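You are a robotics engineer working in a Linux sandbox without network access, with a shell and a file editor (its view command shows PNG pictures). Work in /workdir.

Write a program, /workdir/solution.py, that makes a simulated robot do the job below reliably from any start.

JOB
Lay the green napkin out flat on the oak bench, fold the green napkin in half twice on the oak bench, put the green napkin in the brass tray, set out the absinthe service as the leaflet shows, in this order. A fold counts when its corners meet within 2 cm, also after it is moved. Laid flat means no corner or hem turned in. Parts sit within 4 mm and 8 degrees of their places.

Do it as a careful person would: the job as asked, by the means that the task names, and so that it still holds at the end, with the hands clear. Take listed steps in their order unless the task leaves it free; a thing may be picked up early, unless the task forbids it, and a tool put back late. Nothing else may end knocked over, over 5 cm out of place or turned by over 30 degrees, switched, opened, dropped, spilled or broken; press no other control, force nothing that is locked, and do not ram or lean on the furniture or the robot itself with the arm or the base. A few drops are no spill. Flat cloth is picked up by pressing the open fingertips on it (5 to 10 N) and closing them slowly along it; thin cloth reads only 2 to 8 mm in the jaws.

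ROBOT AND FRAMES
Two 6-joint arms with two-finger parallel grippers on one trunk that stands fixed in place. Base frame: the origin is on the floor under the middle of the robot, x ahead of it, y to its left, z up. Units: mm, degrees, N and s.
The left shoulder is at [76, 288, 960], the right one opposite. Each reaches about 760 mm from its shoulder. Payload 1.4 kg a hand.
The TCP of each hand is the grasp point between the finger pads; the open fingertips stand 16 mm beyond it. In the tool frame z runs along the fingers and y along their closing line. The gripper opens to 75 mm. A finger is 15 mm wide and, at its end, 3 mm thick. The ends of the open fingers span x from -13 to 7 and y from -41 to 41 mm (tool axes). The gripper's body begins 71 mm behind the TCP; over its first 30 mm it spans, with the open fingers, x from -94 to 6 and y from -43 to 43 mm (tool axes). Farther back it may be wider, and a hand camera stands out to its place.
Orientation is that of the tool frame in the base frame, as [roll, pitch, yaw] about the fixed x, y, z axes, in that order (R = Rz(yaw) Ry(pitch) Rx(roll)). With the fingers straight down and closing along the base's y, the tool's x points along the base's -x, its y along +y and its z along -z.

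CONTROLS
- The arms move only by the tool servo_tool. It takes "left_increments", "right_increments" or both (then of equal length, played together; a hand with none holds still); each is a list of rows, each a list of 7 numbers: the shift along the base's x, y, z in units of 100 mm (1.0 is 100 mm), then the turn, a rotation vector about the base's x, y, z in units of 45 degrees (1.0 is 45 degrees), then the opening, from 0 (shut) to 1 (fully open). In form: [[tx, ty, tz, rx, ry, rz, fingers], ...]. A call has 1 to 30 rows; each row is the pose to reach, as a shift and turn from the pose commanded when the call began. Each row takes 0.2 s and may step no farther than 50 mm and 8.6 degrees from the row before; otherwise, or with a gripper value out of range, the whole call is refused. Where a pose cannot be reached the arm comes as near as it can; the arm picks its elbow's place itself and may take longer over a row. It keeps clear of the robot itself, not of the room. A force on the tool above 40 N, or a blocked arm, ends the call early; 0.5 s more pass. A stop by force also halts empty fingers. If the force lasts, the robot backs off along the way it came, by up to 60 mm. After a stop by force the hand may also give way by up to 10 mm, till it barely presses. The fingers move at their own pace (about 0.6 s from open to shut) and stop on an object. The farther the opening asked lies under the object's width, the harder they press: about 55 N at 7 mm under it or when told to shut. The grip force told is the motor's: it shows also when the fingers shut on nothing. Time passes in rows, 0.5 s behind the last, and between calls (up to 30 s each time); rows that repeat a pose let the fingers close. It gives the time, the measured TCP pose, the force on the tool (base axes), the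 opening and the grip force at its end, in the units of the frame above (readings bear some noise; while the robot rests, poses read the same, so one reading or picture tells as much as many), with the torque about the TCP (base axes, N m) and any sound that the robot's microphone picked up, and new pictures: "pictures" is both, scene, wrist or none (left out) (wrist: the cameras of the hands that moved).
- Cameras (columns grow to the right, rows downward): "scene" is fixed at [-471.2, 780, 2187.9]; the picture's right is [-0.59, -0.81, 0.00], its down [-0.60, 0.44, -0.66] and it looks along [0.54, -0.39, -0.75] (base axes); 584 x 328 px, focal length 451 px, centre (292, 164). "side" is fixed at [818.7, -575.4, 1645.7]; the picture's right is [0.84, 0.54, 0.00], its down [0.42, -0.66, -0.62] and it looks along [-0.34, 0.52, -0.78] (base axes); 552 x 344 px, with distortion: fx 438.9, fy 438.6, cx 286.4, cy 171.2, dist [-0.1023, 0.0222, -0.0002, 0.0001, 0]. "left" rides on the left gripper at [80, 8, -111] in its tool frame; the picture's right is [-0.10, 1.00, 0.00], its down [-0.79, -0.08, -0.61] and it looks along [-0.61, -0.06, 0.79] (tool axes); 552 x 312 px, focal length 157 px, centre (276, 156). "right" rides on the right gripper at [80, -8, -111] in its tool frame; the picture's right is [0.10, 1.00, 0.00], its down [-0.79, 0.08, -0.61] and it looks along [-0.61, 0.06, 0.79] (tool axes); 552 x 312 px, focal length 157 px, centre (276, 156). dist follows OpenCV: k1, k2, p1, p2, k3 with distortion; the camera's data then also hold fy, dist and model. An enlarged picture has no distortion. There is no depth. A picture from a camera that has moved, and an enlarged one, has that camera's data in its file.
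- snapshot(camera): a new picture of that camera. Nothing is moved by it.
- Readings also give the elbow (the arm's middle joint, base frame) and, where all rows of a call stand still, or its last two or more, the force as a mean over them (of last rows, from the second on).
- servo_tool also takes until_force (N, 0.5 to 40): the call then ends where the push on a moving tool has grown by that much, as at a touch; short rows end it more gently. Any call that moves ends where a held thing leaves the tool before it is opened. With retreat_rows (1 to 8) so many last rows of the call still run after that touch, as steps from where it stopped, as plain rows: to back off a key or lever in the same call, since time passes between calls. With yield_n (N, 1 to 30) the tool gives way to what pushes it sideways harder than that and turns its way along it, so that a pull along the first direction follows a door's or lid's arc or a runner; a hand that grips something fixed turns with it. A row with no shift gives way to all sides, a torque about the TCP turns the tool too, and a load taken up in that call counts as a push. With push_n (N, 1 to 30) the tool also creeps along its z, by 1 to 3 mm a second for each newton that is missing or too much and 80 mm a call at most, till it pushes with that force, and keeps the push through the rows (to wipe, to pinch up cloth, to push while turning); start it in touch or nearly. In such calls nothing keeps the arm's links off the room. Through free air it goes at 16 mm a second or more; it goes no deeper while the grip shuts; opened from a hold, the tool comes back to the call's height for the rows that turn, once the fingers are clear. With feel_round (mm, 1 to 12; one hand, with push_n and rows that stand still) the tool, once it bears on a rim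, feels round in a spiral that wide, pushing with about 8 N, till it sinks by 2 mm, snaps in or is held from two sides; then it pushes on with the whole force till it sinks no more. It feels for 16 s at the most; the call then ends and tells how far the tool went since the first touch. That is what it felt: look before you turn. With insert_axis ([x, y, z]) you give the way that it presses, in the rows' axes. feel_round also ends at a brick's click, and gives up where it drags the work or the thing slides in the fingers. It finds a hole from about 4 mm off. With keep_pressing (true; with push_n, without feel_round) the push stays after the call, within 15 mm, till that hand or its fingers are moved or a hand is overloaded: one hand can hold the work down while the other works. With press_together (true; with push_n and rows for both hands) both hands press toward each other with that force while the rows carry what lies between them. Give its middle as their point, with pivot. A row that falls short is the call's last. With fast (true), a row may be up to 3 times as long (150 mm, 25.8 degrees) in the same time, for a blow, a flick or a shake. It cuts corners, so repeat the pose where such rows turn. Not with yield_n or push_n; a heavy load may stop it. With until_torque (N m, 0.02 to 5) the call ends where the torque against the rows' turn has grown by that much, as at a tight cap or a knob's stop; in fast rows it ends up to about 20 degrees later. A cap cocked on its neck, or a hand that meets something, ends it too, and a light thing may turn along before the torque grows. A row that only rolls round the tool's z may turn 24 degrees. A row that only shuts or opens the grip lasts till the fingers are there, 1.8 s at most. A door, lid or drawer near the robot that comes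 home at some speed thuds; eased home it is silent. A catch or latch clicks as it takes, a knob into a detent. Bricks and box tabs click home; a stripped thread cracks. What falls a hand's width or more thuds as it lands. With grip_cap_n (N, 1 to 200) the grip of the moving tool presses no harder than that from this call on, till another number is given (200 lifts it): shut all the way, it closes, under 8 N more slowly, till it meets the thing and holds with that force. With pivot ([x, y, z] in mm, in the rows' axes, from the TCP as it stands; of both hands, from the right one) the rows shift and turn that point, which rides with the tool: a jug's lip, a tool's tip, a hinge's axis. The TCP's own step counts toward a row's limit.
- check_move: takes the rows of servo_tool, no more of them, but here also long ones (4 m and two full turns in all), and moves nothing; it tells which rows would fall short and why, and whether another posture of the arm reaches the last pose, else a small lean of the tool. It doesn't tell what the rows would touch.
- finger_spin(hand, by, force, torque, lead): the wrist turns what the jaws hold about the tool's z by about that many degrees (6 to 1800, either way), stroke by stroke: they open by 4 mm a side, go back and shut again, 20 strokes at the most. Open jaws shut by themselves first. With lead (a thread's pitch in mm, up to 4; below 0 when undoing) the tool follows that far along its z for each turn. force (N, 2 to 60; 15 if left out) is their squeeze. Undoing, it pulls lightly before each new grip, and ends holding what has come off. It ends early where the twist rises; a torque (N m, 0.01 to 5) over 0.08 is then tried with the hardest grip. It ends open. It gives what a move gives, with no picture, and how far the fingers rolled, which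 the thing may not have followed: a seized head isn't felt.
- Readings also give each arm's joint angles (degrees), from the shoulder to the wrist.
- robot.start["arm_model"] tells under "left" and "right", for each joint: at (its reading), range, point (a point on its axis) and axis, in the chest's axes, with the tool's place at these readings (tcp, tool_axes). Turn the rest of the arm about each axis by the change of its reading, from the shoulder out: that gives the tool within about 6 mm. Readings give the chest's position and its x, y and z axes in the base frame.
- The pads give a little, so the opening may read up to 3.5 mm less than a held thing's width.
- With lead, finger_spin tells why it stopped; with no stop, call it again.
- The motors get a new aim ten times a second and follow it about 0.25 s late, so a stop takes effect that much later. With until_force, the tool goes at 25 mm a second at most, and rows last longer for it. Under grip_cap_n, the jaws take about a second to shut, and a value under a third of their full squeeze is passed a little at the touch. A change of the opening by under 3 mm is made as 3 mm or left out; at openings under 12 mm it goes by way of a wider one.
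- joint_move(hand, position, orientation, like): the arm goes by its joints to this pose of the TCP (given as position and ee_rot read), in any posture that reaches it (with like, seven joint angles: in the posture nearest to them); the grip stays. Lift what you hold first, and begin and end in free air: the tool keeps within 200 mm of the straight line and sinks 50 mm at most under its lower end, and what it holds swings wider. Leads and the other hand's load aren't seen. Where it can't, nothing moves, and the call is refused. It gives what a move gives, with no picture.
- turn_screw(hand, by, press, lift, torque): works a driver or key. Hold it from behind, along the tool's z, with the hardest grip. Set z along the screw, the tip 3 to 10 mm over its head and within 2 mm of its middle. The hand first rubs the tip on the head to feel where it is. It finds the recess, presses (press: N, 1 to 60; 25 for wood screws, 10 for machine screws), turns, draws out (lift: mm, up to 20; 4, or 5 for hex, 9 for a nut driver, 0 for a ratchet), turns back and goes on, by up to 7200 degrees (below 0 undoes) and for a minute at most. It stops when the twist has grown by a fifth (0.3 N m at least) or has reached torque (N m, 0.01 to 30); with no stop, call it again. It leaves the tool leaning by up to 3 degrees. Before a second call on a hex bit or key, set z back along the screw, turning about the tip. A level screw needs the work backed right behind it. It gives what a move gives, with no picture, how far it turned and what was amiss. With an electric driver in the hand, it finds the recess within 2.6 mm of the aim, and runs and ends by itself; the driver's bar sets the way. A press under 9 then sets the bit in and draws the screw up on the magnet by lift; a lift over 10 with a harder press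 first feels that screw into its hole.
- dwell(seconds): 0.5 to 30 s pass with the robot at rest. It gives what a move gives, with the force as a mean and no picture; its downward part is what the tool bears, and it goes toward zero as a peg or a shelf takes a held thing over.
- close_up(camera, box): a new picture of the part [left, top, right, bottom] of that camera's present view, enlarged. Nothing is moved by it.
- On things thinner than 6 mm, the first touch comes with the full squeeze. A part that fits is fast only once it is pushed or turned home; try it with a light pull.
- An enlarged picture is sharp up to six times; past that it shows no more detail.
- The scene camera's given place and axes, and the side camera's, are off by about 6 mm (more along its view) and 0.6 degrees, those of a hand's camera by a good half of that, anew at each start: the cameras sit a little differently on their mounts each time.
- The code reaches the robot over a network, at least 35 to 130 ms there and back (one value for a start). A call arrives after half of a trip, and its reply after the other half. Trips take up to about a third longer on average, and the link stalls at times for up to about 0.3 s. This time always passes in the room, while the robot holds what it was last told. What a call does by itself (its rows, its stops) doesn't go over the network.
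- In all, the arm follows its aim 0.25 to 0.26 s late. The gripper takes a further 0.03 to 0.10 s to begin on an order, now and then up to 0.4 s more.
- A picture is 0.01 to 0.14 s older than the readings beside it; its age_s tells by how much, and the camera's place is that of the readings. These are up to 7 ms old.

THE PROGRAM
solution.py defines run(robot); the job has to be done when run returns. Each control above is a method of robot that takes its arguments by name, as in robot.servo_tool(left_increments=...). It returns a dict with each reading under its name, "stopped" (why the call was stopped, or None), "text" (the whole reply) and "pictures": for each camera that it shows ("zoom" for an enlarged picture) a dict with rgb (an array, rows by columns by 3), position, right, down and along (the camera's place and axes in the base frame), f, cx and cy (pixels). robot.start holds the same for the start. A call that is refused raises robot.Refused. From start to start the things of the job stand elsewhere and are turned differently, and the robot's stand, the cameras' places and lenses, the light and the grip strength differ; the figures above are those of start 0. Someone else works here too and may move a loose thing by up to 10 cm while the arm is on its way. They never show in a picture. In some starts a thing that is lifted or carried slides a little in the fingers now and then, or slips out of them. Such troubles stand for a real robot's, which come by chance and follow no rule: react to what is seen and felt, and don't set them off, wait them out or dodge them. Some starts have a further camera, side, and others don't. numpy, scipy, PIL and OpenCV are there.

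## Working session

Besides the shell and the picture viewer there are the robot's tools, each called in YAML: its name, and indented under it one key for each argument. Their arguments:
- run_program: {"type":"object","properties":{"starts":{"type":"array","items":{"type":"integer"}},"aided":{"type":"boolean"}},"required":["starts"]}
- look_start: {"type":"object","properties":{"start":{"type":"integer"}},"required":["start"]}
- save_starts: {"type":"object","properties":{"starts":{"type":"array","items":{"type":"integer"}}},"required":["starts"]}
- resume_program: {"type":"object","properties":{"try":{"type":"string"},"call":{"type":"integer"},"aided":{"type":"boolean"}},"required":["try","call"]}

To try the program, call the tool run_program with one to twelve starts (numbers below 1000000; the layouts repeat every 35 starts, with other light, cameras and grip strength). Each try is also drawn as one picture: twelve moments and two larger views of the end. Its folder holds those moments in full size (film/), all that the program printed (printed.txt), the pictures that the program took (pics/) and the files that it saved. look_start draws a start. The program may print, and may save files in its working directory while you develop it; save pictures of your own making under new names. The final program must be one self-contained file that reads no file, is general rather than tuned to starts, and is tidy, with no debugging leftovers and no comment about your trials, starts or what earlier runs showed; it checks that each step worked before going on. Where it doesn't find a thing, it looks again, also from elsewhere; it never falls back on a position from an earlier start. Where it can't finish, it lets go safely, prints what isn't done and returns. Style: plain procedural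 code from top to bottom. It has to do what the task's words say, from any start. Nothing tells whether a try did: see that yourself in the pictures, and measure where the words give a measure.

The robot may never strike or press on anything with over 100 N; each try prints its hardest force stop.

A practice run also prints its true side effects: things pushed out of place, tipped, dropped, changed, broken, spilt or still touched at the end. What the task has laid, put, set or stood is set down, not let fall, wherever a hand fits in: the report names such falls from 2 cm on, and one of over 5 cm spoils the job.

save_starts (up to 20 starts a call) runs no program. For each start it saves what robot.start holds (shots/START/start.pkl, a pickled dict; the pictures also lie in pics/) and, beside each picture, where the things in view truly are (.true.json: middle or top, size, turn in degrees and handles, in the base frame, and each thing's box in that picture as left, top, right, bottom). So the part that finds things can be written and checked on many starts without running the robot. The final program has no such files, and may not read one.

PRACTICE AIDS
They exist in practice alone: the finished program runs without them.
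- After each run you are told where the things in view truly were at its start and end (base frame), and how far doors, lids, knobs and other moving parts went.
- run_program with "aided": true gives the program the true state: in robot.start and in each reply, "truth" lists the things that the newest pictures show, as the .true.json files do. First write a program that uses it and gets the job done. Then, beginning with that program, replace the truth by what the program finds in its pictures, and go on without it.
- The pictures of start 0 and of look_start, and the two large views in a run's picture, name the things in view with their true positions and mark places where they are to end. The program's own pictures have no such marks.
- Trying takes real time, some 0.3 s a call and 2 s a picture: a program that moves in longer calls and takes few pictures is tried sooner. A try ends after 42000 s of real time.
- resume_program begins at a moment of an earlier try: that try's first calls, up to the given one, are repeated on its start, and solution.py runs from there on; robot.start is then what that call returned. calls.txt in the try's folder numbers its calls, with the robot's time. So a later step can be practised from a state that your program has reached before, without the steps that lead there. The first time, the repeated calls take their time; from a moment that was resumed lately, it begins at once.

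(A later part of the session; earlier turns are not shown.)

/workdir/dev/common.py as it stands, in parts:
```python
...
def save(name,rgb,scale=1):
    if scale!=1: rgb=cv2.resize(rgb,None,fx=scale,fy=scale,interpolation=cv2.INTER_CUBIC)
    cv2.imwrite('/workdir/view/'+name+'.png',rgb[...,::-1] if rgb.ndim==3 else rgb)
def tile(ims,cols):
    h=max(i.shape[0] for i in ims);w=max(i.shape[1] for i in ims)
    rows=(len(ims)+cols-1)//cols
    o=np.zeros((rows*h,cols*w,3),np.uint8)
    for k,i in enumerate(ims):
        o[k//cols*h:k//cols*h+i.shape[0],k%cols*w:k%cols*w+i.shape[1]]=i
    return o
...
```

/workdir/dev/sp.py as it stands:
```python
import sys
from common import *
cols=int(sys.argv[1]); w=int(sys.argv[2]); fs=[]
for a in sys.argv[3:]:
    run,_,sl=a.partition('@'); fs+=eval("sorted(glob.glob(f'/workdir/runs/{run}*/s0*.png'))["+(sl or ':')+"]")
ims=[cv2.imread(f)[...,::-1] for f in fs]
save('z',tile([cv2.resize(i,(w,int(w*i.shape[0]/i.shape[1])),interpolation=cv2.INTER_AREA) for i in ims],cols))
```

run_program:
  starts: [175,176,177,184,188,189,198,200]
  aided: true

```text
start 175: the program ran to its end; ended at 191 s after 83 calls; force stops 0; side effects: guest napkin is still touched; picture: runs/085_start175/film.png
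truly, at the start (base frame, mm): green napkin middle [499.0, 104.0, 758.0], its own corners [[436.0, 115.0, 736.0], [488.0, -4.0, 736.0], [492.0, 109.0, 806.0], [510.0, 226.0, 736.0]], 18% lying open; oak bench top [587.0, 220.0, 735.0], turned -90.0 degrees; linen tray top [439.0, 413.0, 739.0], turned -93.0 degrees; walnut serving plank middle [515.0, -259.0, 766.0], turned -91.0 degrees; reservoir glass middle [247.0, -173.0, 789.0], turned 176.0 degrees; small carafe middle [411.0, -188.0, 800.0], turned -63.0 degrees; absinthe miniature middle [394.0, -285.0, 784.0], turned -148.0 degrees; dripper bowl middle [282.0, -248.0, 756.0], turned -173.0 degrees; absinthe sugar cube middle [304.0, -149.0, 752.0], turned -151.0 degrees; carafe stopper middle [294.0, -391.0, 759.0], turned 71.0 degrees; stirrer middle [369.0, -371.0, 803.0], turned -91.0 degrees; absinthe board middle [401.0, -258.0, 753.0], turned -91.0 degrees; brass tray middle [439.0, 413.0, 746.0], turned -93.0 degrees
truly, at the end (base frame, mm): green napkin middle [375.0, 108.0, 1041.0], its own corners [[275.0, 93.0, 854.0], [437.0, 154.0, 866.0], [401.0, 138.0, 1095.0], [411.0, 124.0, 1130.0]], 11% lying open; oak bench top [587.0, 220.0, 735.0], turned -90.0 degrees; linen tray top [439.0, 446.0, 739.0], turned -94.0 degrees; walnut serving plank middle [515.0, -259.0, 766.0], turned -91.0 degrees; reservoir glass middle [247.0, -173.0, 789.0], turned 176.0 degrees; small carafe middle [411.0, -188.0, 800.0], turned -63.0 degrees; absinthe miniature middle [394.0, -285.0, 784.0], turned -148.0 degrees; dripper bowl middle [282.0, -248.0, 756.0], turned -173.0 degrees; absinthe sugar cube middle [304.0, -149.0, 752.0], turned -151.0 degrees; carafe stopper middle [294.0, -391.0, 759.0],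 turned 71.0 degrees; stirrer middle [369.0, -371.0, 803.0], turned -91.0 degrees; absinthe board middle [401.0, -258.0, 753.0], turned -91.0 degrees; brass tray middle [439.0, 446.0, 746.0], turned -94.0 degrees
^^^
  File "solution.py", line 502, in inspect
    travel({hand: options[sides[k]][0]}, FULL_OPENING)
    ~~~~~~^^^^^^^^^^^^^^^^^^^^^^^^^^^^^^^^^^^^^^^^^^^^
  File "solution.py", line 454, in travel
    raise Unfinished("the arms have no clear way")
<run_path>.Unfinished: the arms have no clear way

start 176: the program ran to its end; ended at 190 s after 82 calls; force stops 0; side effects: guest napkin is still touched; picture: runs/085_start176/film.png
truly, at the start (base frame, mm): green napkin middle [500.0, 104.0, 758.0], its own corners [[436.0, 114.0, 736.0], [488.0, -4.0, 736.0], [503.0, 129.0, 802.0], [514.0, 226.0, 738.0]], 18% lying open; oak bench top [587.0, 220.0, 735.0], turned -90.0 degrees; linen tray top [410.0, 353.0, 739.0], turned -89.0 degrees; walnut serving plank middle [507.0, -250.0, 766.0], turned -87.0 degrees; reservoir glass middle [394.0, -168.0, 789.0], turned 99.0 degrees; small carafe middle [385.0, -253.0, 800.0], turned 84.0 degrees; absinthe miniature middle [268.0, -318.0, 784.0], turned -67.0 degrees; dripper bowl middle [312.0, -176.0, 756.0], turned -87.0 degrees; absinthe sugar cube middle [438.0, -240.0, 752.0], turned 80.0 degrees; carafe stopper middle [432.0, -322.0, 759.0], turned -102.0 degrees; stirrer middle [368.0, -372.0, 804.0], turned -87.0 degrees; absinthe board middle [392.0, -256.0, 753.0], turned -87.0 degrees; brass tray middle [410.0, 353.0, 746.0], turned -89.0 degrees
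truly, at the end (base frame, mm): green napkin middle [396.0, 92.0, 1064.0], its own corners [[412.0, 168.0, 891.0], [360.0, 146.0, 886.0], [409.0, -15.0, 1082.0], [418.0, -26.0, 1123.0]], 11% lying open; oak bench top [587.0, 220.0, 735.0], turned -90.0 degrees; linen tray top [410.0, 450.0, 739.0], turned -91.0 degrees; walnut serving plank middle [507.0, -250.0, 766.0], turned -87.0 degrees; reservoir glass middle [394.0, -168.0, 789.0], turned 99.0 degrees; small carafe middle [385.0, -253.0, 800.0], turned 84.0 degrees; absinthe miniature middle [268.0, -318.0, 784.0], turned -67.0 degrees; dripper bowl middle [312.0, -176.0, 756.0], turned -87.0 degrees; absinthe sugar cube middle [438.0, -240.0, 752.0], turned 80.0 degrees; carafe stopper middle [432.0, -322.0, 759.0], turned -102.0 degrees; stirrer middle [368.0, -372.0, 804.0], turned -87.0 degrees; absinthe board middle [392.0, -256.0, 753.0], turned -87.0 degrees; brass tray middle [410.0, 450.0, 746.0], turned -91.0 degrees
^^^
  File "solution.py", line 502, in inspect
    travel({hand: options[sides[k]][0]}, FULL_OPENING)
    ~~~~~~^^^^^^^^^^^^^^^^^^^^^^^^^^^^^^^^^^^^^^^^^^^^
  File "solution.py", line 454, in travel
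    raise Unfinished("the arms have no clear way")
<run_path>.Unfinished: the arms have no clear way

start 177: the program ran to its end; ended at 197 s after 83 calls; force stops 0; side effects: guest napkin is still touched; picture: runs/085_start177/film.png
truly, at the start (base frame, mm): green napkin middle [499.0, 104.0, 758.0], its own corners [[436.0, 115.0, 736.0], [488.0, -4.0, 736.0], [492.0, 109.0, 806.0], [510.0, 226.0, 736.0]], 18% lying open; oak bench top [587.0, 220.0, 735.0], turned -90.0 degrees; linen tray top [426.0, 388.0, 739.0], turned -102.0 degrees; walnut serving plank middle [516.0, -253.0, 766.0], turned -92.0 degrees; reservoir glass middle [419.0, -155.0, 789.0], turned -92.0 degrees; small carafe middle [416.0, -240.0, 800.0], turned -92.0 degrees; absinthe miniature middle [304.0, -370.0, 784.0], turned -125.0 degrees; dripper bowl middle [328.0, -162.0, 756.0], turned -92.0 degrees; absinthe sugar cube middle [258.0, -259.0, 752.0], turned 160.0 degrees; carafe stopper middle [265.0, -197.0, 759.0], turned 148.0 degrees; stirrer middle [368.0, -361.0, 803.0], turned -92.0 degrees; absinthe board middle [401.0, -249.0, 753.0], turned -92.0 degrees; brass tray middle [426.0, 388.0, 746.0], turned -102.0 degrees
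truly, at the end (base frame, mm): green napkin middle [393.0, 113.0, 1053.0], its own corners [[386.0, 189.0, 872.0], [428.0, 147.0, 875.0], [413.0, 130.0, 1119.0], [303.0, 74.0, 1136.0]], 12% lying open; oak bench top [587.0, 220.0, 735.0], turned -90.0 degrees; linen tray top [428.0, 484.0, 739.0], turned -104.0 degrees; walnut serving plank middle [516.0, -253.0, 766.0], turned -92.0 degrees; reservoir glass middle [419.0, -155.0, 789.0], turned -92.0 degrees; small carafe middle [416.0, -240.0, 800.0], turned -92.0 degrees; absinthe miniature middle [304.0, -370.0, 784.0], turned -125.0 degrees; dripper bowl middle [328.0, -162.0, 756.0], turned -92.0 degrees; absinthe sugar cube middle [258.0, -259.0, 752.0], turned 160.0 degrees; carafe stopper middle [265.0, -197.0, 759.0], turned 148.0 degrees; stirrer middle [368.0, -361.0, 803.0], turned -92.0 degrees; absinthe board middle [401.0, -249.0, 753.0], turned -92.0 degrees
^^^
  File "solution.py", line 502, in inspect
    travel({hand: options[sides[k]][0]}, FULL_OPENING)
    ~~~~~~^^^^^^^^^^^^^^^^^^^^^^^^^^^^^^^^^^^^^^^^^^^^
  File "solution.py", line 454, in travel
    raise Unfinished("the arms have no clear way")
<run_path>.Unfinished: the arms have no clear way

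start 184: the program ran to its end; ended at 174 s after 74 calls; force stops 0; side effects: guest napkin is still touched; picture: runs/085_start184/film.png
truly, at the start (base frame, mm): green napkin middle [499.0, 154.0, 758.0], its own corners [[436.0, 165.0, 736.0], [488.0, 46.0, 736.0], [492.0, 159.0, 806.0], [510.0, 276.0, 736.0]], 18% lying open; oak bench top [587.0, 270.0, 735.0], turned -90.0 degrees; linen tray top [419.0, 517.0, 739.0], turned -100.0 degrees; walnut serving plank middle [503.0, -206.0, 766.0], turned -88.0 degrees; reservoir glass middle [273.0, -221.0, 789.0], turned -71.0 degrees; small carafe middle [397.0, -163.0, 800.0], turned 52.0 degrees; absinthe miniature middle [409.0, -300.0, 784.0], turned -5.0 degrees; dripper bowl middle [314.0, -70.0, 754.0], turned -103.0 degrees; absinthe sugar cube middle [224.0, -132.0, 752.0], turned -5.0 degrees; carafe stopper middle [268.0, -304.0, 759.0], turned 106.0 degrees; stirrer middle [363.0, -326.0, 803.0], turned -88.0 degrees; absinthe board middle [388.0, -211.0, 753.0], turned -88.0 degrees; brass tray middle [419.0, 517.0, 746.0], turned -100.0 degrees
truly, at the end (base frame, mm): green napkin middle [426.0, 48.0, 1014.0], its own corners [[415.0, 46.0, 827.0], [411.0, 53.0, 820.0], [391.0, -46.0, 1052.0], [438.0, -31.0, 1102.0]], 9% lying open; oak bench top [587.0, 270.0, 735.0], turned -90.0 degrees; linen tray top [419.0, 517.0, 739.0], turned -100.0 degrees; walnut serving plank middle [503.0, -206.0, 766.0], turned -88.0 degrees; reservoir glass middle [273.0, -221.0, 789.0], turned -71.0 degrees; small carafe middle [397.0, -163.0, 800.0], turned 52.0 degrees; absinthe miniature middle [409.0, -300.0, 784.0], turned -5.0 degrees; dripper bowl middle [314.0, -70.0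, 754.0], turned -103.0 degrees; absinthe sugar cube middle [224.0, -132.0, 752.0], turned -5.0 degrees; carafe stopper middle [268.0, -304.0, 759.0], turned 106.0 degrees; stirrer middle [363.0, -326.0, 803.0], turned -88.0 degrees; absinthe board middle [388.0, -211.0, 753.0], turned -88.0 degrees
^^^
  File "solution.py", line 502, in inspect
    travel({hand: options[sides[k]][0]}, FULL_OPENING)
    ~~~~~~^^^^^^^^^^^^^^^^^^^^^^^^^^^^^^^^^^^^^^^^^^^^
  File "solution.py", line 454, in travel
    raise Unfinished("the arms have no clear way")
<run_path>.Unfinished: the arms have no clear way

start 188: the program ran to its end; ended at 733 s after 299 calls; force stops 0; side effects: none; picture: runs/085_start188/film.png
truly, at the start (base frame, mm): green napkin middle [449.0, 4.0, 758.0], its own corners [[386.0, 15.0, 736.0], [438.0, -104.0, 736.0], [442.0, 9.0, 806.0], [460.0, 126.0, 736.0]], 18% lying open; oak bench top [537.0, 120.0, 735.0], turned -90.0 degrees; linen tray top [336.0, 347.0, 739.0], turned -114.0 degrees; walnut serving plank middle [478.0, -359.0, 766.0], turned -91.0 degrees; reservoir glass middle [359.0, -404.0, 789.0], turned 163.0 degrees; small carafe middle [225.0, -403.0, 800.0], turned 10.0 degrees; absinthe miniature middle [309.0, -297.0, 784.0], turned -178.0 degrees; dripper bowl middle [241.0, -277.0, 756.0], turned -135.0 degrees; absinthe sugar cube middle [218.0, -488.0, 752.0], turned -35.0 degrees; carafe stopper middle [274.0, -476.0, 759.0], turned 147.0 degrees; stirrer middle [332.0, -471.0, 803.0], turned -91.0 degrees; absinthe board middle [363.0, -358.0, 753.0], turned -91.0 degrees; brass tray middle [336.0, 347.0, 746.0], turned -114.0 degrees
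truly, at the end (base frame, mm): green napkin middle [476.0, 33.0, 746.0], its own corners [[342.0, 85.0, 736.0], [439.0, -44.0, 753.0], [401.0, -79.0, 736.0], [572.0, 189.0, 747.0]], 34% lying open; oak bench top [537.0, 120.0, 735.0], turned -90.0 degrees; linen tray top [338.0, 387.0, 739.0], turned -117.0 degrees; walnut serving plank middle [478.0, -359.0, 766.0], turned -91.0 degrees; reservoir glass middle [359.0, -404.0, 789.0], turned 163.0 degrees; small carafe middle [225.0, -403.0, 800.0], turned 10.0 degrees; absinthe miniature middle [309.0, -297.0, 784.0], turned -178.0 degrees; dripper bowl middle [241.0, -277.0, 756.0], turned -135.0 degrees; absinthe sugar cube middle [218.0, -488.0, 752.0], turned -35.0 degrees; carafe stopper middle [274.0, -476.0, 759.0], turned 147.0 degrees; stirrer middle [332.0, -471.0, 803.0], turned -91.0 degrees; absinthe board middle [363.0, -358.0, 753.0], turned -91.0 degrees; brass tray middle [338.0, 387.0, 746.0], turned -117.0 degrees; small wooden bin middle [715.0, -366.0, 772.0], turned -123.0 degrees; teal t-shirt middle [533.0, 644.0, 783.0], its own corners (two of the hem, then the upper outer ends) [[541.0, 550.0, 743.0], [513.0, 654.0, 741.0], [662.0, 564.0, 751.0], [473.0, 575.0, 740.0]], the middle of its top edge [565.0, 755.0, 743.0], 12% lying open
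heap 1 0.65 heap 1 0.34 cloth
    JOB['shape'] = spread_napkin(JOB['heap'], 160); mark('flat'); say('FLAT', end='; ')
                   ~~~~~~~~~~~~~^^^^^^^^^^^^^^^^^^
  File "solution.py", line 1388, in spread_napkin
    raise Unfinished("the napkin does not lie flat")
<run_path>.Unfinished: the napkin does not lie flat

start 189: the program ran to its end; ended at 755 s after 314 calls; force stops 0; side effects: none; picture: runs/085_start189/film.png
truly, at the start (base frame, mm): green napkin middle [499.0, 104.0, 758.0], its own corners [[436.0, 115.0, 736.0], [488.0, -4.0, 736.0], [492.0, 109.0, 806.0], [510.0, 226.0, 736.0]], 18% lying open; oak bench top [587.0, 220.0, 735.0], turned -90.0 degrees; linen tray top [413.0, 422.0, 739.0], turned -105.0 degrees; walnut serving plank middle [522.0, -163.0, 766.0], turned 82.0 degrees; reservoir glass middle [416.0, -179.0, 789.0], turned 115.0 degrees; small carafe middle [382.0, -295.0, 800.0], turned -105.0 degrees; absinthe miniature middle [436.0, -368.0, 784.0], turned 4.0 degrees; dripper bowl middle [260.0, -162.0, 756.0], turned 50.0 degrees; absinthe sugar cube middle [253.0, -237.0, 752.0], turned 14.0 degrees; carafe stopper middle [536.0, -331.0, 759.0], turned -159.0 degrees; stirrer middle [366.0, -379.0, 804.0], turned -91.0 degrees; absinthe board middle [396.0, -265.0, 753.0], turned -90.0 degrees; brass tray middle [413.0, 422.0, 746.0], turned -105.0 degrees; small wooden bin middle [718.0, -294.0, 772.0], turned -87.0 degrees
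truly, at the end (base frame, mm): green napkin middle [439.0, 136.0, 741.0], its own corners [[223.0, 239.0, 736.0], [458.0, 81.0, 737.0], [533.0, -92.0, 736.0], [576.0, 276.0, 738.0]], 50% lying open; oak bench top [587.0, 220.0, 735.0], turned -90.0 degrees; linen tray top [342.0, 531.0, 739.0], turned -102.0 degrees; walnut serving plank middle [524.0, -180.0, 766.0], turned 82.0 degrees; reservoir glass middle [418.0, -181.0, 789.0], turned 108.0 degrees; small carafe middle [382.0, -295.0, 800.0], turned -105.0 degrees; absinthe miniature middle [436.0, -369.0, 784.0], turned 4.0 degrees; dripper bowl middle [260.0, -162.0, 756.0], turned 50.0 degrees; absinthe sugar cube middle [253.0, -237.0, 752.0], turned 14.0 degrees; carafe stopper middle [536.0, -331.0, 759.0], turned -159.0 degrees; stirrer middle [366.0, -379.0, 804.0], turned -91.0 degrees; absinthe board middle [396.0, -265.0, 753.0], turned -90.0 degrees; small wooden bin middle [718.0, -294.0, 772.0], turned -87.0 degrees; brass tray middle [342.0, 531.0, 746.0], turned -102.0 degrees
heap 1 0.9 s 0.96 s 0.95 s 0.96 pair 1.0 0.5 cloth
    JOB['shape'] = spread_napkin(JOB['heap'], 160); mark('flat'); say('FLAT', end='; ')
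                   ~~~~~~~~~~~~~^^^^^^^^^^^^^^^^^^
  File "solution.py", line 1388, in spread_napkin
    raise Unfinished("the napkin does not lie flat")
<run_path>.Unfinished: the napkin does not lie flat

start 198: the program ran to its end; ended at 257 s after 103 calls; force stops 0; side effects: guest napkin is still touched; picture: runs/085_start198/film.png
truly, at the start (base frame, mm): green napkin middle [502.0, 103.0, 759.0], its own corners [[435.0, 114.0, 736.0], [488.0, -4.0, 736.0], [495.0, 109.0, 804.0], [500.0, 216.0, 736.0]], 18% lying open; oak bench top [587.0, 220.0, 735.0], turned -90.0 degrees; linen tray top [417.0, 312.0, 739.0], turned -123.0 degrees; walnut serving plank middle [513.0, -252.0, 766.0], turned -88.0 degrees; reservoir glass middle [389.0, -139.0, 789.0], turned -90.0 degrees; small carafe middle [413.0, -245.0, 800.0], turned -88.0 degrees; absinthe miniature middle [236.0, -131.0, 784.0], turned -69.0 degrees; dripper bowl middle [283.0, -201.0, 756.0], turned 81.0 degrees; absinthe sugar cube middle [268.0, -279.0, 752.0], turned 169.0 degrees; carafe stopper middle [242.0, -354.0, 759.0], turned 149.0 degrees; stirrer middle [372.0, -370.0, 804.0], turned -88.0 degrees; absinthe board middle [398.0, -255.0, 753.0], turned -88.0 degrees; brass tray middle [417.0, 312.0, 746.0], turned -123.0 degrees
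truly, at the end (base frame, mm): green napkin middle [398.0, 102.0, 1083.0], its own corners [[340.0, 171.0, 914.0], [455.0, 134.0, 911.0], [364.0, 143.0, 1129.0], [321.0, 74.0, 1129.0]], 11% lying open; oak bench top [587.0, 220.0, 735.0], turned -90.0 degrees; linen tray top [421.0, 496.0, 739.0], turned -132.0 degrees; walnut serving plank middle [513.0, -252.0, 766.0], turned -88.0 degrees; reservoir glass middle [389.0, -139.0, 789.0], turned -90.0 degrees; small carafe middle [413.0, -245.0, 800.0], turned -88.0 degrees; absinthe miniature middle [236.0, -131.0, 784.0], turned -69.0 degrees; dripper bowl middle [283.0, -201.0, 756.0], turned 81.0 degrees; absinthe sugar cube middle [268.0, -279.0, 752.0], turned 169.0 degrees; carafe stopper middle [242.0, -354.0, 759.0], turned 149.0 degrees; stirrer middle [372.0, -370.0, 804.0], turned -88.0 degrees; absinthe board middle [398.0, -255.0, 753.0], turned -88.0 degrees
^^^
  File "solution.py", line 502, in inspect
    travel({hand: options[sides[k]][0]}, FULL_OPENING)
    ~~~~~~^^^^^^^^^^^^^^^^^^^^^^^^^^^^^^^^^^^^^^^^^^^^
  File "solution.py", line 454, in travel
    raise Unfinished("the arms have no clear way")
<run_path>.Unfinished: the arms have no clear way

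start 200: the program ran to its end; ended at 227 s after 89 calls; force stops 1, the hardest at 44 N; side effects: guest napkin is still touched; picture: runs/085_start200/film.png
truly, at the start (base frame, mm): green napkin middle [549.0, 54.0, 758.0], its own corners [[486.0, 65.0, 736.0], [538.0, -54.0, 736.0], [542.0, 59.0, 806.0], [560.0, 176.0, 736.0]], 18% lying open; oak bench top [637.0, 170.0, 735.0], turned -90.0 degrees; linen tray top [455.0, 392.0, 739.0], turned -119.0 degrees; walnut serving plank middle [566.0, -314.0, 766.0], turned -90.0 degrees; reservoir glass middle [453.0, -185.0, 789.0], turned 175.0 degrees; small carafe middle [431.0, -276.0, 800.0], turned -21.0 degrees; absinthe miniature middle [295.0, -312.0, 784.0], turned -25.0 degrees; dripper bowl middle [364.0, -171.0, 754.0], turned 72.0 degrees; absinthe sugar cube middle [382.0, -427.0, 752.0], turned -98.0 degrees; carafe stopper middle [292.0, -187.0, 759.0], turned 112.0 degrees; stirrer middle [421.0, -425.0, 803.0], turned -90.0 degrees; absinthe board middle [451.0, -313.0, 753.0], turned -90.0 degrees
truly, at the end (base frame, mm): green napkin middle [311.0, -212.0, 1072.0], its own corners [[212.0, -322.0, 1024.0], [281.0, -341.0, 1016.0], [342.0, -123.0, 939.0], [323.0, -69.0, 961.0]], 21% lying open; oak bench top [637.0, 170.0, 735.0], turned -90.0 degrees; linen tray top [461.0, 429.0, 739.0], turned -123.0 degrees; walnut serving plank middle [566.0, -314.0, 766.0], turned -90.0 degrees; reservoir glass middle [453.0, -185.0, 789.0], turned 175.0 degrees; small carafe middle [431.0, -276.0, 800.0], turned -21.0 degrees; absinthe miniature middle [295.0, -312.0, 784.0], turned -25.0 degrees; dripper bowl middle [364.0, -171.0, 754.0], turned 72.0 degrees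; absinthe sugar cube middle [382.0, -427.0, 752.0], turned -98.0 degrees; carafe stopper middle [292.0, -187.0, 759.0], turned 112.0 degrees; stirrer middle [421.0, -425.0, 803.0], turned -90.0 degrees; absinthe board middle [451.0, -313.0, 753.0], turned -90.0 degrees
^^^
  File "solution.py", line 502, in inspect
    travel({hand: options[sides[k]][0]}, FULL_OPENING)
    ~~~~~~^^^^^^^^^^^^^^^^^^^^^^^^^^^^^^^^^^^^^^^^^^^^
  File "solution.py", line 454, in travel
    raise Unfinished("the arms have no clear way")
<run_path>.Unfinished: the arms have no clear way
```

```bash
cd /workdir; for r in 189 188; do echo "=== $r"; grep -E "pass|bite|touch|corners|take|stroke|slack|sides|flat\?|^taut|^laid|^swept|^free|^hung|carry|!!" runs/085_start$r/dev.txt | sed 's/np.float64//g' | cut -c1-170 | head -46; done; cd dev; rm -f ../view/z.png; python sp.py 5 380 085_start189 085_start188@0:7
```

```text
=== 189
   flat? 0.151 [ 0. 30. 42.  1.] [205. 117. 235. 112.] [(8.5), (13.5), (16.6)]
== pass 60 heap 1 0 False
   bite 1.3 True
hung #76 [[348, 61, 802], [401, -18, 793], [409, -39, 1039], [434, -35, 1073]] 0.11 1208.0
   touch 1199.0 true 1159
   corners [([386.0, 124.0], 126, 2.7), ([424.0, 354.0], 152, 5.7), ([316.0, 134.0], 51, 7.9), ([225.0, 459.0], 35, 16.4)]
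   take 12 right lean 24 body->-144 cam->-144 q=[59. 65. 58. 35. 99. 21.]
taut 350 #108 [[371, 79, 781], [371, -16, 1013], [430, 234, 927], [425, 383, 904]] 0.2 1076.0
!! call 118 None ['left hand out of reach, approached as far as the arm can: row 13 (row 13: the arm would meet the other arm; short by 4.0 mm and 4.0 degrees)']
   corners [([273.0, 83.0], 20, 3.6), ([620.0, 333.0], -136, 16.4), ([565.0, -74.0], 106, 19.4), ([629.0, -45.0], 135, 20.7)]
   take 43 left lean 24 body->110 cam->110 q=[ 35.  26. 133.   1.  77. -33.]
taut 277 #136 [[389, 342, 1117], [383, 19, 1068], [412, -17, 828], [427, 319, 801]] 0.15 1126.0
   carry cost 28.5
laid #139 [[301, 339, 808], [275, 28, 754], [578, -39, 736], [616, 323, 748]] 0.82 812.0
swept #141 [[324, 345, 736], [263, 15, 736], [555, -53, 736], [609, 304, 749]] 0.79 770.0
free #151 [[240, 326, 740], [217, -38, 737], [557, -64, 736], [589, 295, 748]] 0.9 757.0
   sides [350. 365. 341. 361.] diag [503. 499.] h [ 4.  1.  0. 12.]
   slack [(2, 0), (3, 1), (3, 0), (2, 1)] [37. 49. 13. 43.] [2.9, 10.0, 10.0, 3.6]
   stroke 85 left lean 24 body->45 cam->-135 q=[-21.  36. 129.  37.  81.  22.] right lean 24 body->-133 cam->-133 q=[ 28.  66.  55.  36.  82. -18.]
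stroked #179 [[233, 338, 737], [203, -22, 737], [572, -74, 736], [595, 294, 748]] 0.96 748.0
   sides [365. 361. 373. 369.] diag [534. 504.] h [ 1.  1.  0. 12.]
   slack [(2, 0), (3, 0), (2, 1)] [25. 11. 24.] [2.4, 5.3, 4.4, 3.8]
   stroke 76 left lean 24 body->129 cam->129 q=[ -2.  64.  60.  42.  71. -51.] right lean 36 body->-10 cam->170 q=[43. 55. 96. 53. 62. 47.]
stroked #209 [[231, 328, 736], [179, -40, 737], [551, -69, 736], [596, 294, 738]] 0.95 742.0
   sides [367. 372. 373. 366.] diag [510. 534.] h [0. 1. 0. 2.]
!! call 218 None ['left hand out of reach, approached as far as the arm can: row 14 (row 14: joint 4 at its end (1 is at the shoulder); short by 7.0 mm and 8.0 degrees)']
   slack [(3, 0), (2, 1)] [-0. 36.] [4.6, 10.0, 10.0, 2.4]
   stroke 113 left lean 18 body->131 cam->131 q=[ -0.  65.  56.  47.  76. -48.] right lean 24 body->-132 cam->-132 q=[ 28.  64.  60.  33.  82. -19.]
stroked #238 [[234, 326, 736], [179, -40, 737], [544, -84, 736], [601, 285, 738]] 0.96 744.0
   sides [369. 370. 368. 373.] diag [514. 533.] h [0. 1. 0. 2.]
   flat? 0.944 [3. 1. 2. 3.] [369. 368. 343. 366.] [(2.1), (4.2), (13.4), (16.3)]
== pass 90 pair 1.0 4.16837464589782 False
   take 71 left lean 6 body->40 cam->-140 q=[ -6.  24. 139.  22.  87.  34.] right lean 36 body->-40 cam->140 q=[ 39.  45. 117.  26.  55.  76.]
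free #294 [[223, 239, 736], [458, 81, 737], [533, -92, 736], [576, 276, 738]] 0.5 777.0
   sides [355. 283. 189. 371.] diag [453. 228.] h [0. 1. 0. 2.]
   flat? 0.452 [240.   0.   1.  50.] [346. 332. 332. 340.] [(8.5), (8.8), (12.0), (14.1)]
=== 188
   flat? 0.149 [ 1. 29. 41.  0.] [202. 112. 233. 111.] [(10.7), (14.6), (17.4), (17.8)]
== pass 60 heap 1 0 False
   bite 1.6 True
   carry cost 11.5
hung #80 [[391, -126, 803], [433, -166, 800], [439, -123, 1036], [359, -64, 1072]] 0.09 1209.0
   touch 1171.0 true 1149
   corners [([382.0, -55.0], 74, 11.2), ([431.0, 241.0], 168, 11.7), ([418.0, -47.0], 123, 13.0), ([365.0, 351.0], -82, 18.3)]
   carry cost 589.1
!! call 92 None ['left hand out of reach, approached as far as the arm can: row 25 (row 25: the arm would meet the other arm; short by 16.0 mm and 7.0 degrees)']
hung #93 [[376, 80, 736], [423, 12, 736], [404, 75, 940], [338, 57, 972]] 0.08 1117.0
!! call 94 None ['right hand out of reach, approached as far as the arm can: row 3 (row 3: the arm would meet the other arm; short by 11.0 mm and 3.0 degrees)']
   touch 1119.0 true 1136
   corners [([434.0, -82.0], 124, 6.0), ([312.0, -12.0], 22, 9.8), ([362.0, -78.0], 56, 11.7), ([422.0, 242.0], -177, 31.6)]
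   take 0 right lean 0 body->-180 cam->-146 q=[37. 59. 69. 52. 90.  3.]
!! call 118 None ['left hand out of reach, approached as far as the arm can: row 9 (row 9: joint 4 at its end (1 is at the shoulder); short by 10.0 mm and 3.0 degrees)']
taut 345 #123 [[394, -158, 871], [405, -183, 1043], [431, 91, 950], [394, 210, 919]] 0.2 1099.0
   corners [([433.0, 210.0], -67, 5.2), ([382.0, -147.0], 40, 5.2), ([624.0, 137.0], -159, 15.6), ([649.0, -250.0], 148, 18.7)]
   take 73 left lean 36 body->120 cam->120 q=[ 48.  55.  82.   7.  83. -10.]
taut 186 #148 [[407, 81, 1064], [426, -96, 1098], [486, -101, 841], [409, 147, 838]] 0.11 1153.0
   carry cost 18.8
laid #151 [[306, 88, 742], [321, -98, 775], [558, -71, 736], [552, 162, 736]] 0.55 835.0
swept #153 [[270, 130, 736], [301, -107, 736], [559, -71, 736], [549, 162, 736]] 0.58 790.0
free #165 [[257, 179, 736], [293, -122, 736], [559, -72, 736], [550, 162, 736]] 0.65 772.0
   sides [293. 303. 271. 234.] diag [393. 383.] h [0. 0. 0. 0.]
   flat? 0.633 [ 1. 27. 36. 22.] [308. 302. 319. 314.] [(6.5), (8.6), (13.7)]
== pass 90 heap 1 0 False
   bite 0.0 False
   carry cost 11.5
hung #204 [[375, -103, 1003], [433, -187, 856], [410, -74, 895], [406, -103, 1132]] 0.12 1227.0
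   touch 1063.0 true 1094
   corners [([326.0, -107.0], 69, 2.5), ([442.0, -52.0], 149, 13.8)]
   take 0 right lean 0 body->-180 cam->159 q=[ 34.  43. 100.  37.  90.  56.]
taut 320 #232 [[344, 115, 900], [388, -163, 1031], [428, -49, 854], [405, 217, 998]] 0.27 1093.0
   corners [([358.0, 90.0], -12, 3.2), ([604.0, 213.0], -121, 18.1), ([643.0, -219.0], 132, 20.1)]
   take 0 left lean 0 body->-180 cam->-102 q=[ 27.  44.  99.  37.  90. 104.]
free #278 [[342, 85, 736], [439, -44, 753], [401, -79, 736], [572, 189, 747]] 0.34 790.0
   sides [253. 162.  54. 318.] diag [174. 268.] h [ 0. 17.  0. 11.]
   flat? 0.323 [ 34.  28. 119.  11.] [283. 238. 290. 234.] [(5.2), (8.9), (11.1), (11.9)]
```

View /workdir/view/z.png

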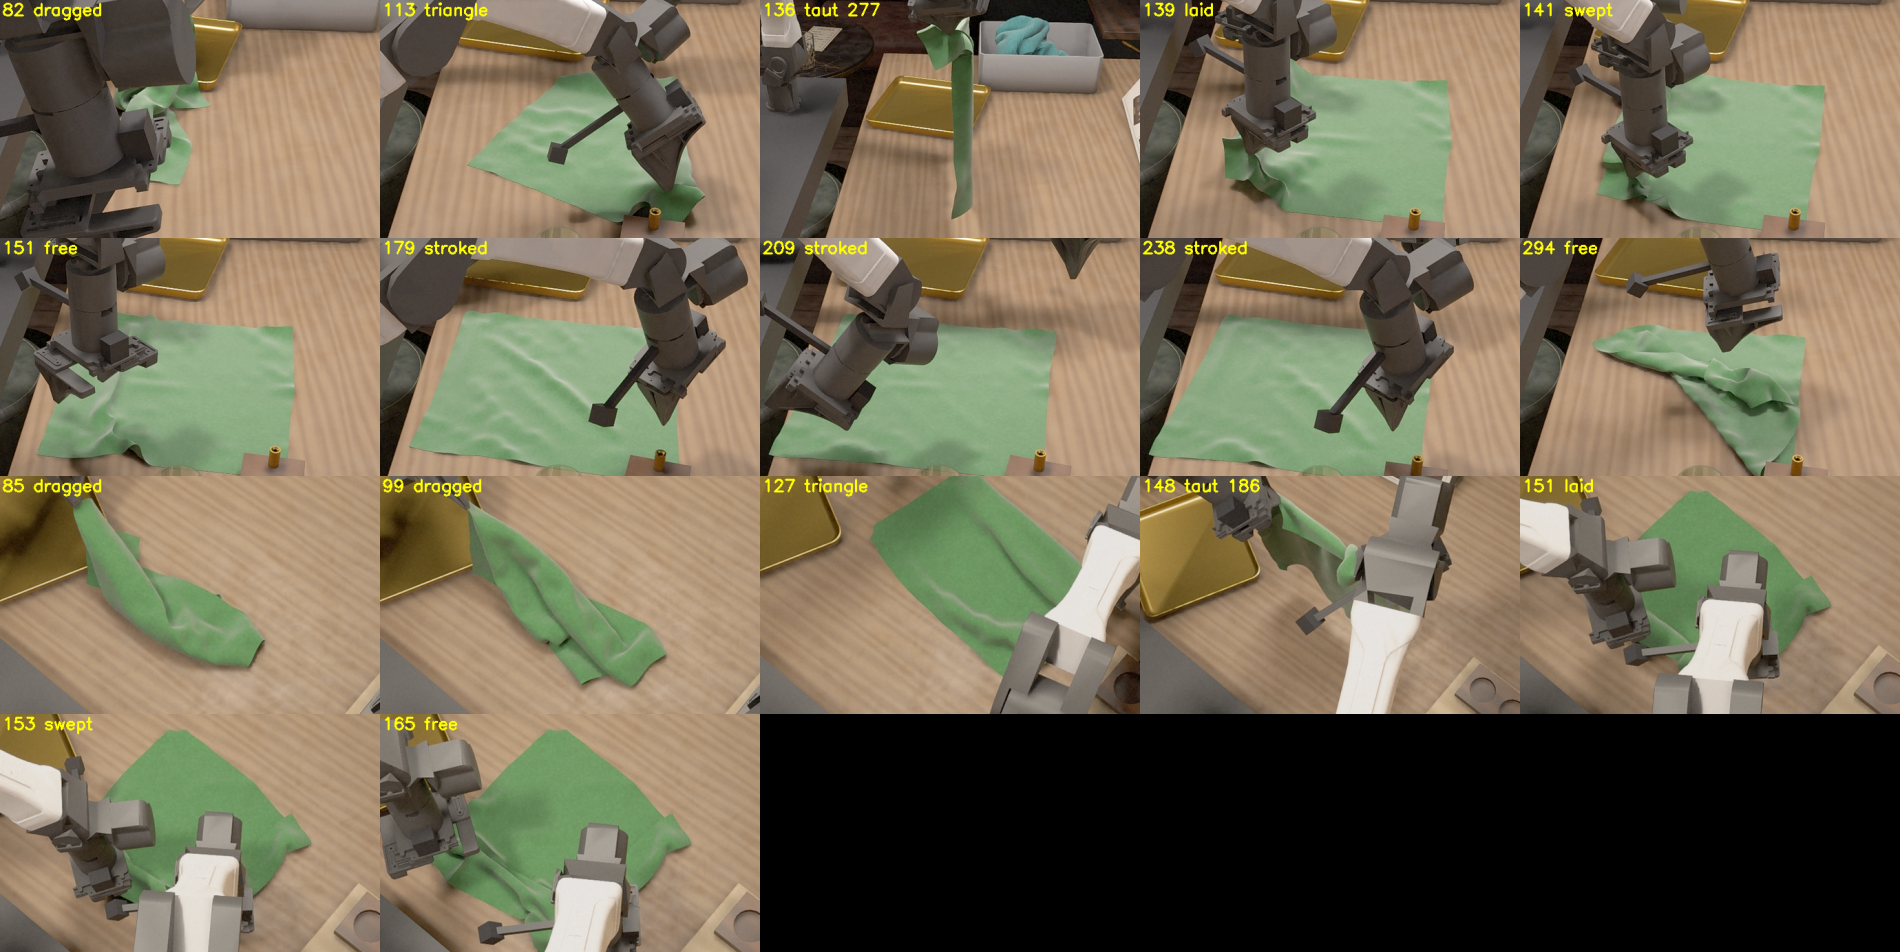

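```bash
cd /workdir; grep -hE "^hung|^dragged" runs/085_start18[89]/dev.txt | cut -c1-120; for r in 140 141 142 149 153 154 159 163 165; do echo $r; grep -E "^hung|^dragged" runs/084_start$r/dev.txt | head -2 | cut -c1-120; done; cd dev; rm -f ../view/z.png; python - <<'E'
from common import *
fs=sorted(glob.glob('/workdir/runs/085_*/h0*.png'))
ims=[cv2.imread(f)[...,::-1] for f in fs]
for r in (140,141,142,149,153,154,159,163,165):
    im=cv2.imread(sorted(glob.glob(f'/workdir/runs/084_start{r}/o0*.png'))[2])[110:345,30:330,::-1]; ims.append(im)
save('z',tile([cv2.resize(i,(380,int(380*i.shape[0]/i.shape[1]))) for i in ims],5))
E
```

```text
hung #80 [[391, -126, 803], [433, -166, 800], [439, -123, 1036], [359, -64, 1072]] 0.09 1209.0
dragged #85 [[397, -2, 739], [419, -46, 736], [440, 226, 736], [323, 238, 736]] 0.24 872.0
hung #93 [[376, 80, 736], [423, 12, 736], [404, 75, 940], [338, 57, 972]] 0.08 1117.0
dragged #99 [[402, -40, 737], [432, -90, 735], [432, 224, 739], [342, 241, 741]] 0.25 902.0
hung #204 [[375, -103, 1003], [433, -187, 856], [410, -74, 895], [406, -103, 1132]] 0.12 1227.0
dragged #209 [[398, 209, 739], [349, -86, 739], [451, -19, 740], [399, 219, 788]] 0.33 890.0
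hung #76 [[348, 61, 802], [401, -18, 793], [409, -39, 1039], [434, -35, 1073]] 0.11 1208.0
dragged #82 [[363, 221, 737], [389, 115, 737], [432, 343, 736], [373, 384, 737]] 0.25 865.0
140
hung #125 [[422, 22, 862], [412, -74, 872], [474, 39, 1117], [370, 12, 1091]] 0.1 1237.0
dragged #128 [[416, 183, 736], [389, 102, 736], [509, 361, 776], [376, 394, 783]] 0.21 901.0
141
hung #124 [[329, 10, 871], [423, -40, 821], [489, -12, 1063], [358, 28, 1126]] 0.1 1220.0
dragged #127 [[316, 200, 737], [411, 121, 736], [468, 336, 750], [375, 405, 838]] 0.26 905.0
142
hung #125 [[393, 30, 833], [433, -39, 823], [461, 15, 1071], [369, 44, 1099]] 0.1 1221.0
dragged #128 [[390, 191, 736], [424, 106, 738], [478, 361, 740], [360, 426, 800]] 0.25 902.0
149
hung #116 [[322, 14, 863], [396, -35, 832], [451, 85, 1047], [389, 46, 1108]] 0.11 1229.0
dragged #119 [[259, 189, 736], [354, 136, 738], [464, 379, 736], [378, 423, 800]] 0.29 902.0
153
hung #147 [[365, -186, 883], [403, -95, 864], [369, -175, 1139], [372, -79, 1101]] 0.1 1232.0
dragged #150 [[323, 68, 736], [433, 122, 736], [408, 176, 801], [414, 311, 819]] 0.18 913.0
154
hung #133 [[396, 50, 828], [426, -22, 819], [434, 77, 1062], [377, 69, 1096]] 0.1 1219.0
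dragged #136 [[387, 211, 736], [434, 139, 737], [493, 385, 738], [375, 432, 775]] 0.25 899.0
159
hung #158 [[363, 34, 877], [408, -19, 872], [368, 46, 1087], [385, 75, 1116]] 0.11 1237.0
dragged #161 [[345, 215, 736], [438, 178, 737], [393, 422, 750], [381, 456, 821]] 0.23 911.0
163
hung #145 [[363, -39, 867], [444, -29, 870], [473, -15, 1069], [398, 16, 1105]] 0.12 1231.0
dragged #148 [[289, 173, 736], [416, 148, 737], [473, 343, 757], [374, 343, 799]] 0.27 896.0
165
hung #134 [[354, -97, 895], [425, -59, 858], [402, -110, 1128], [361, -32, 1124]] 0.1 1224.0
dragged #137 [[314, 114, 736], [434, 106, 736], [433, 225, 763], [367, 355, 830]] 0.19 904.0
```

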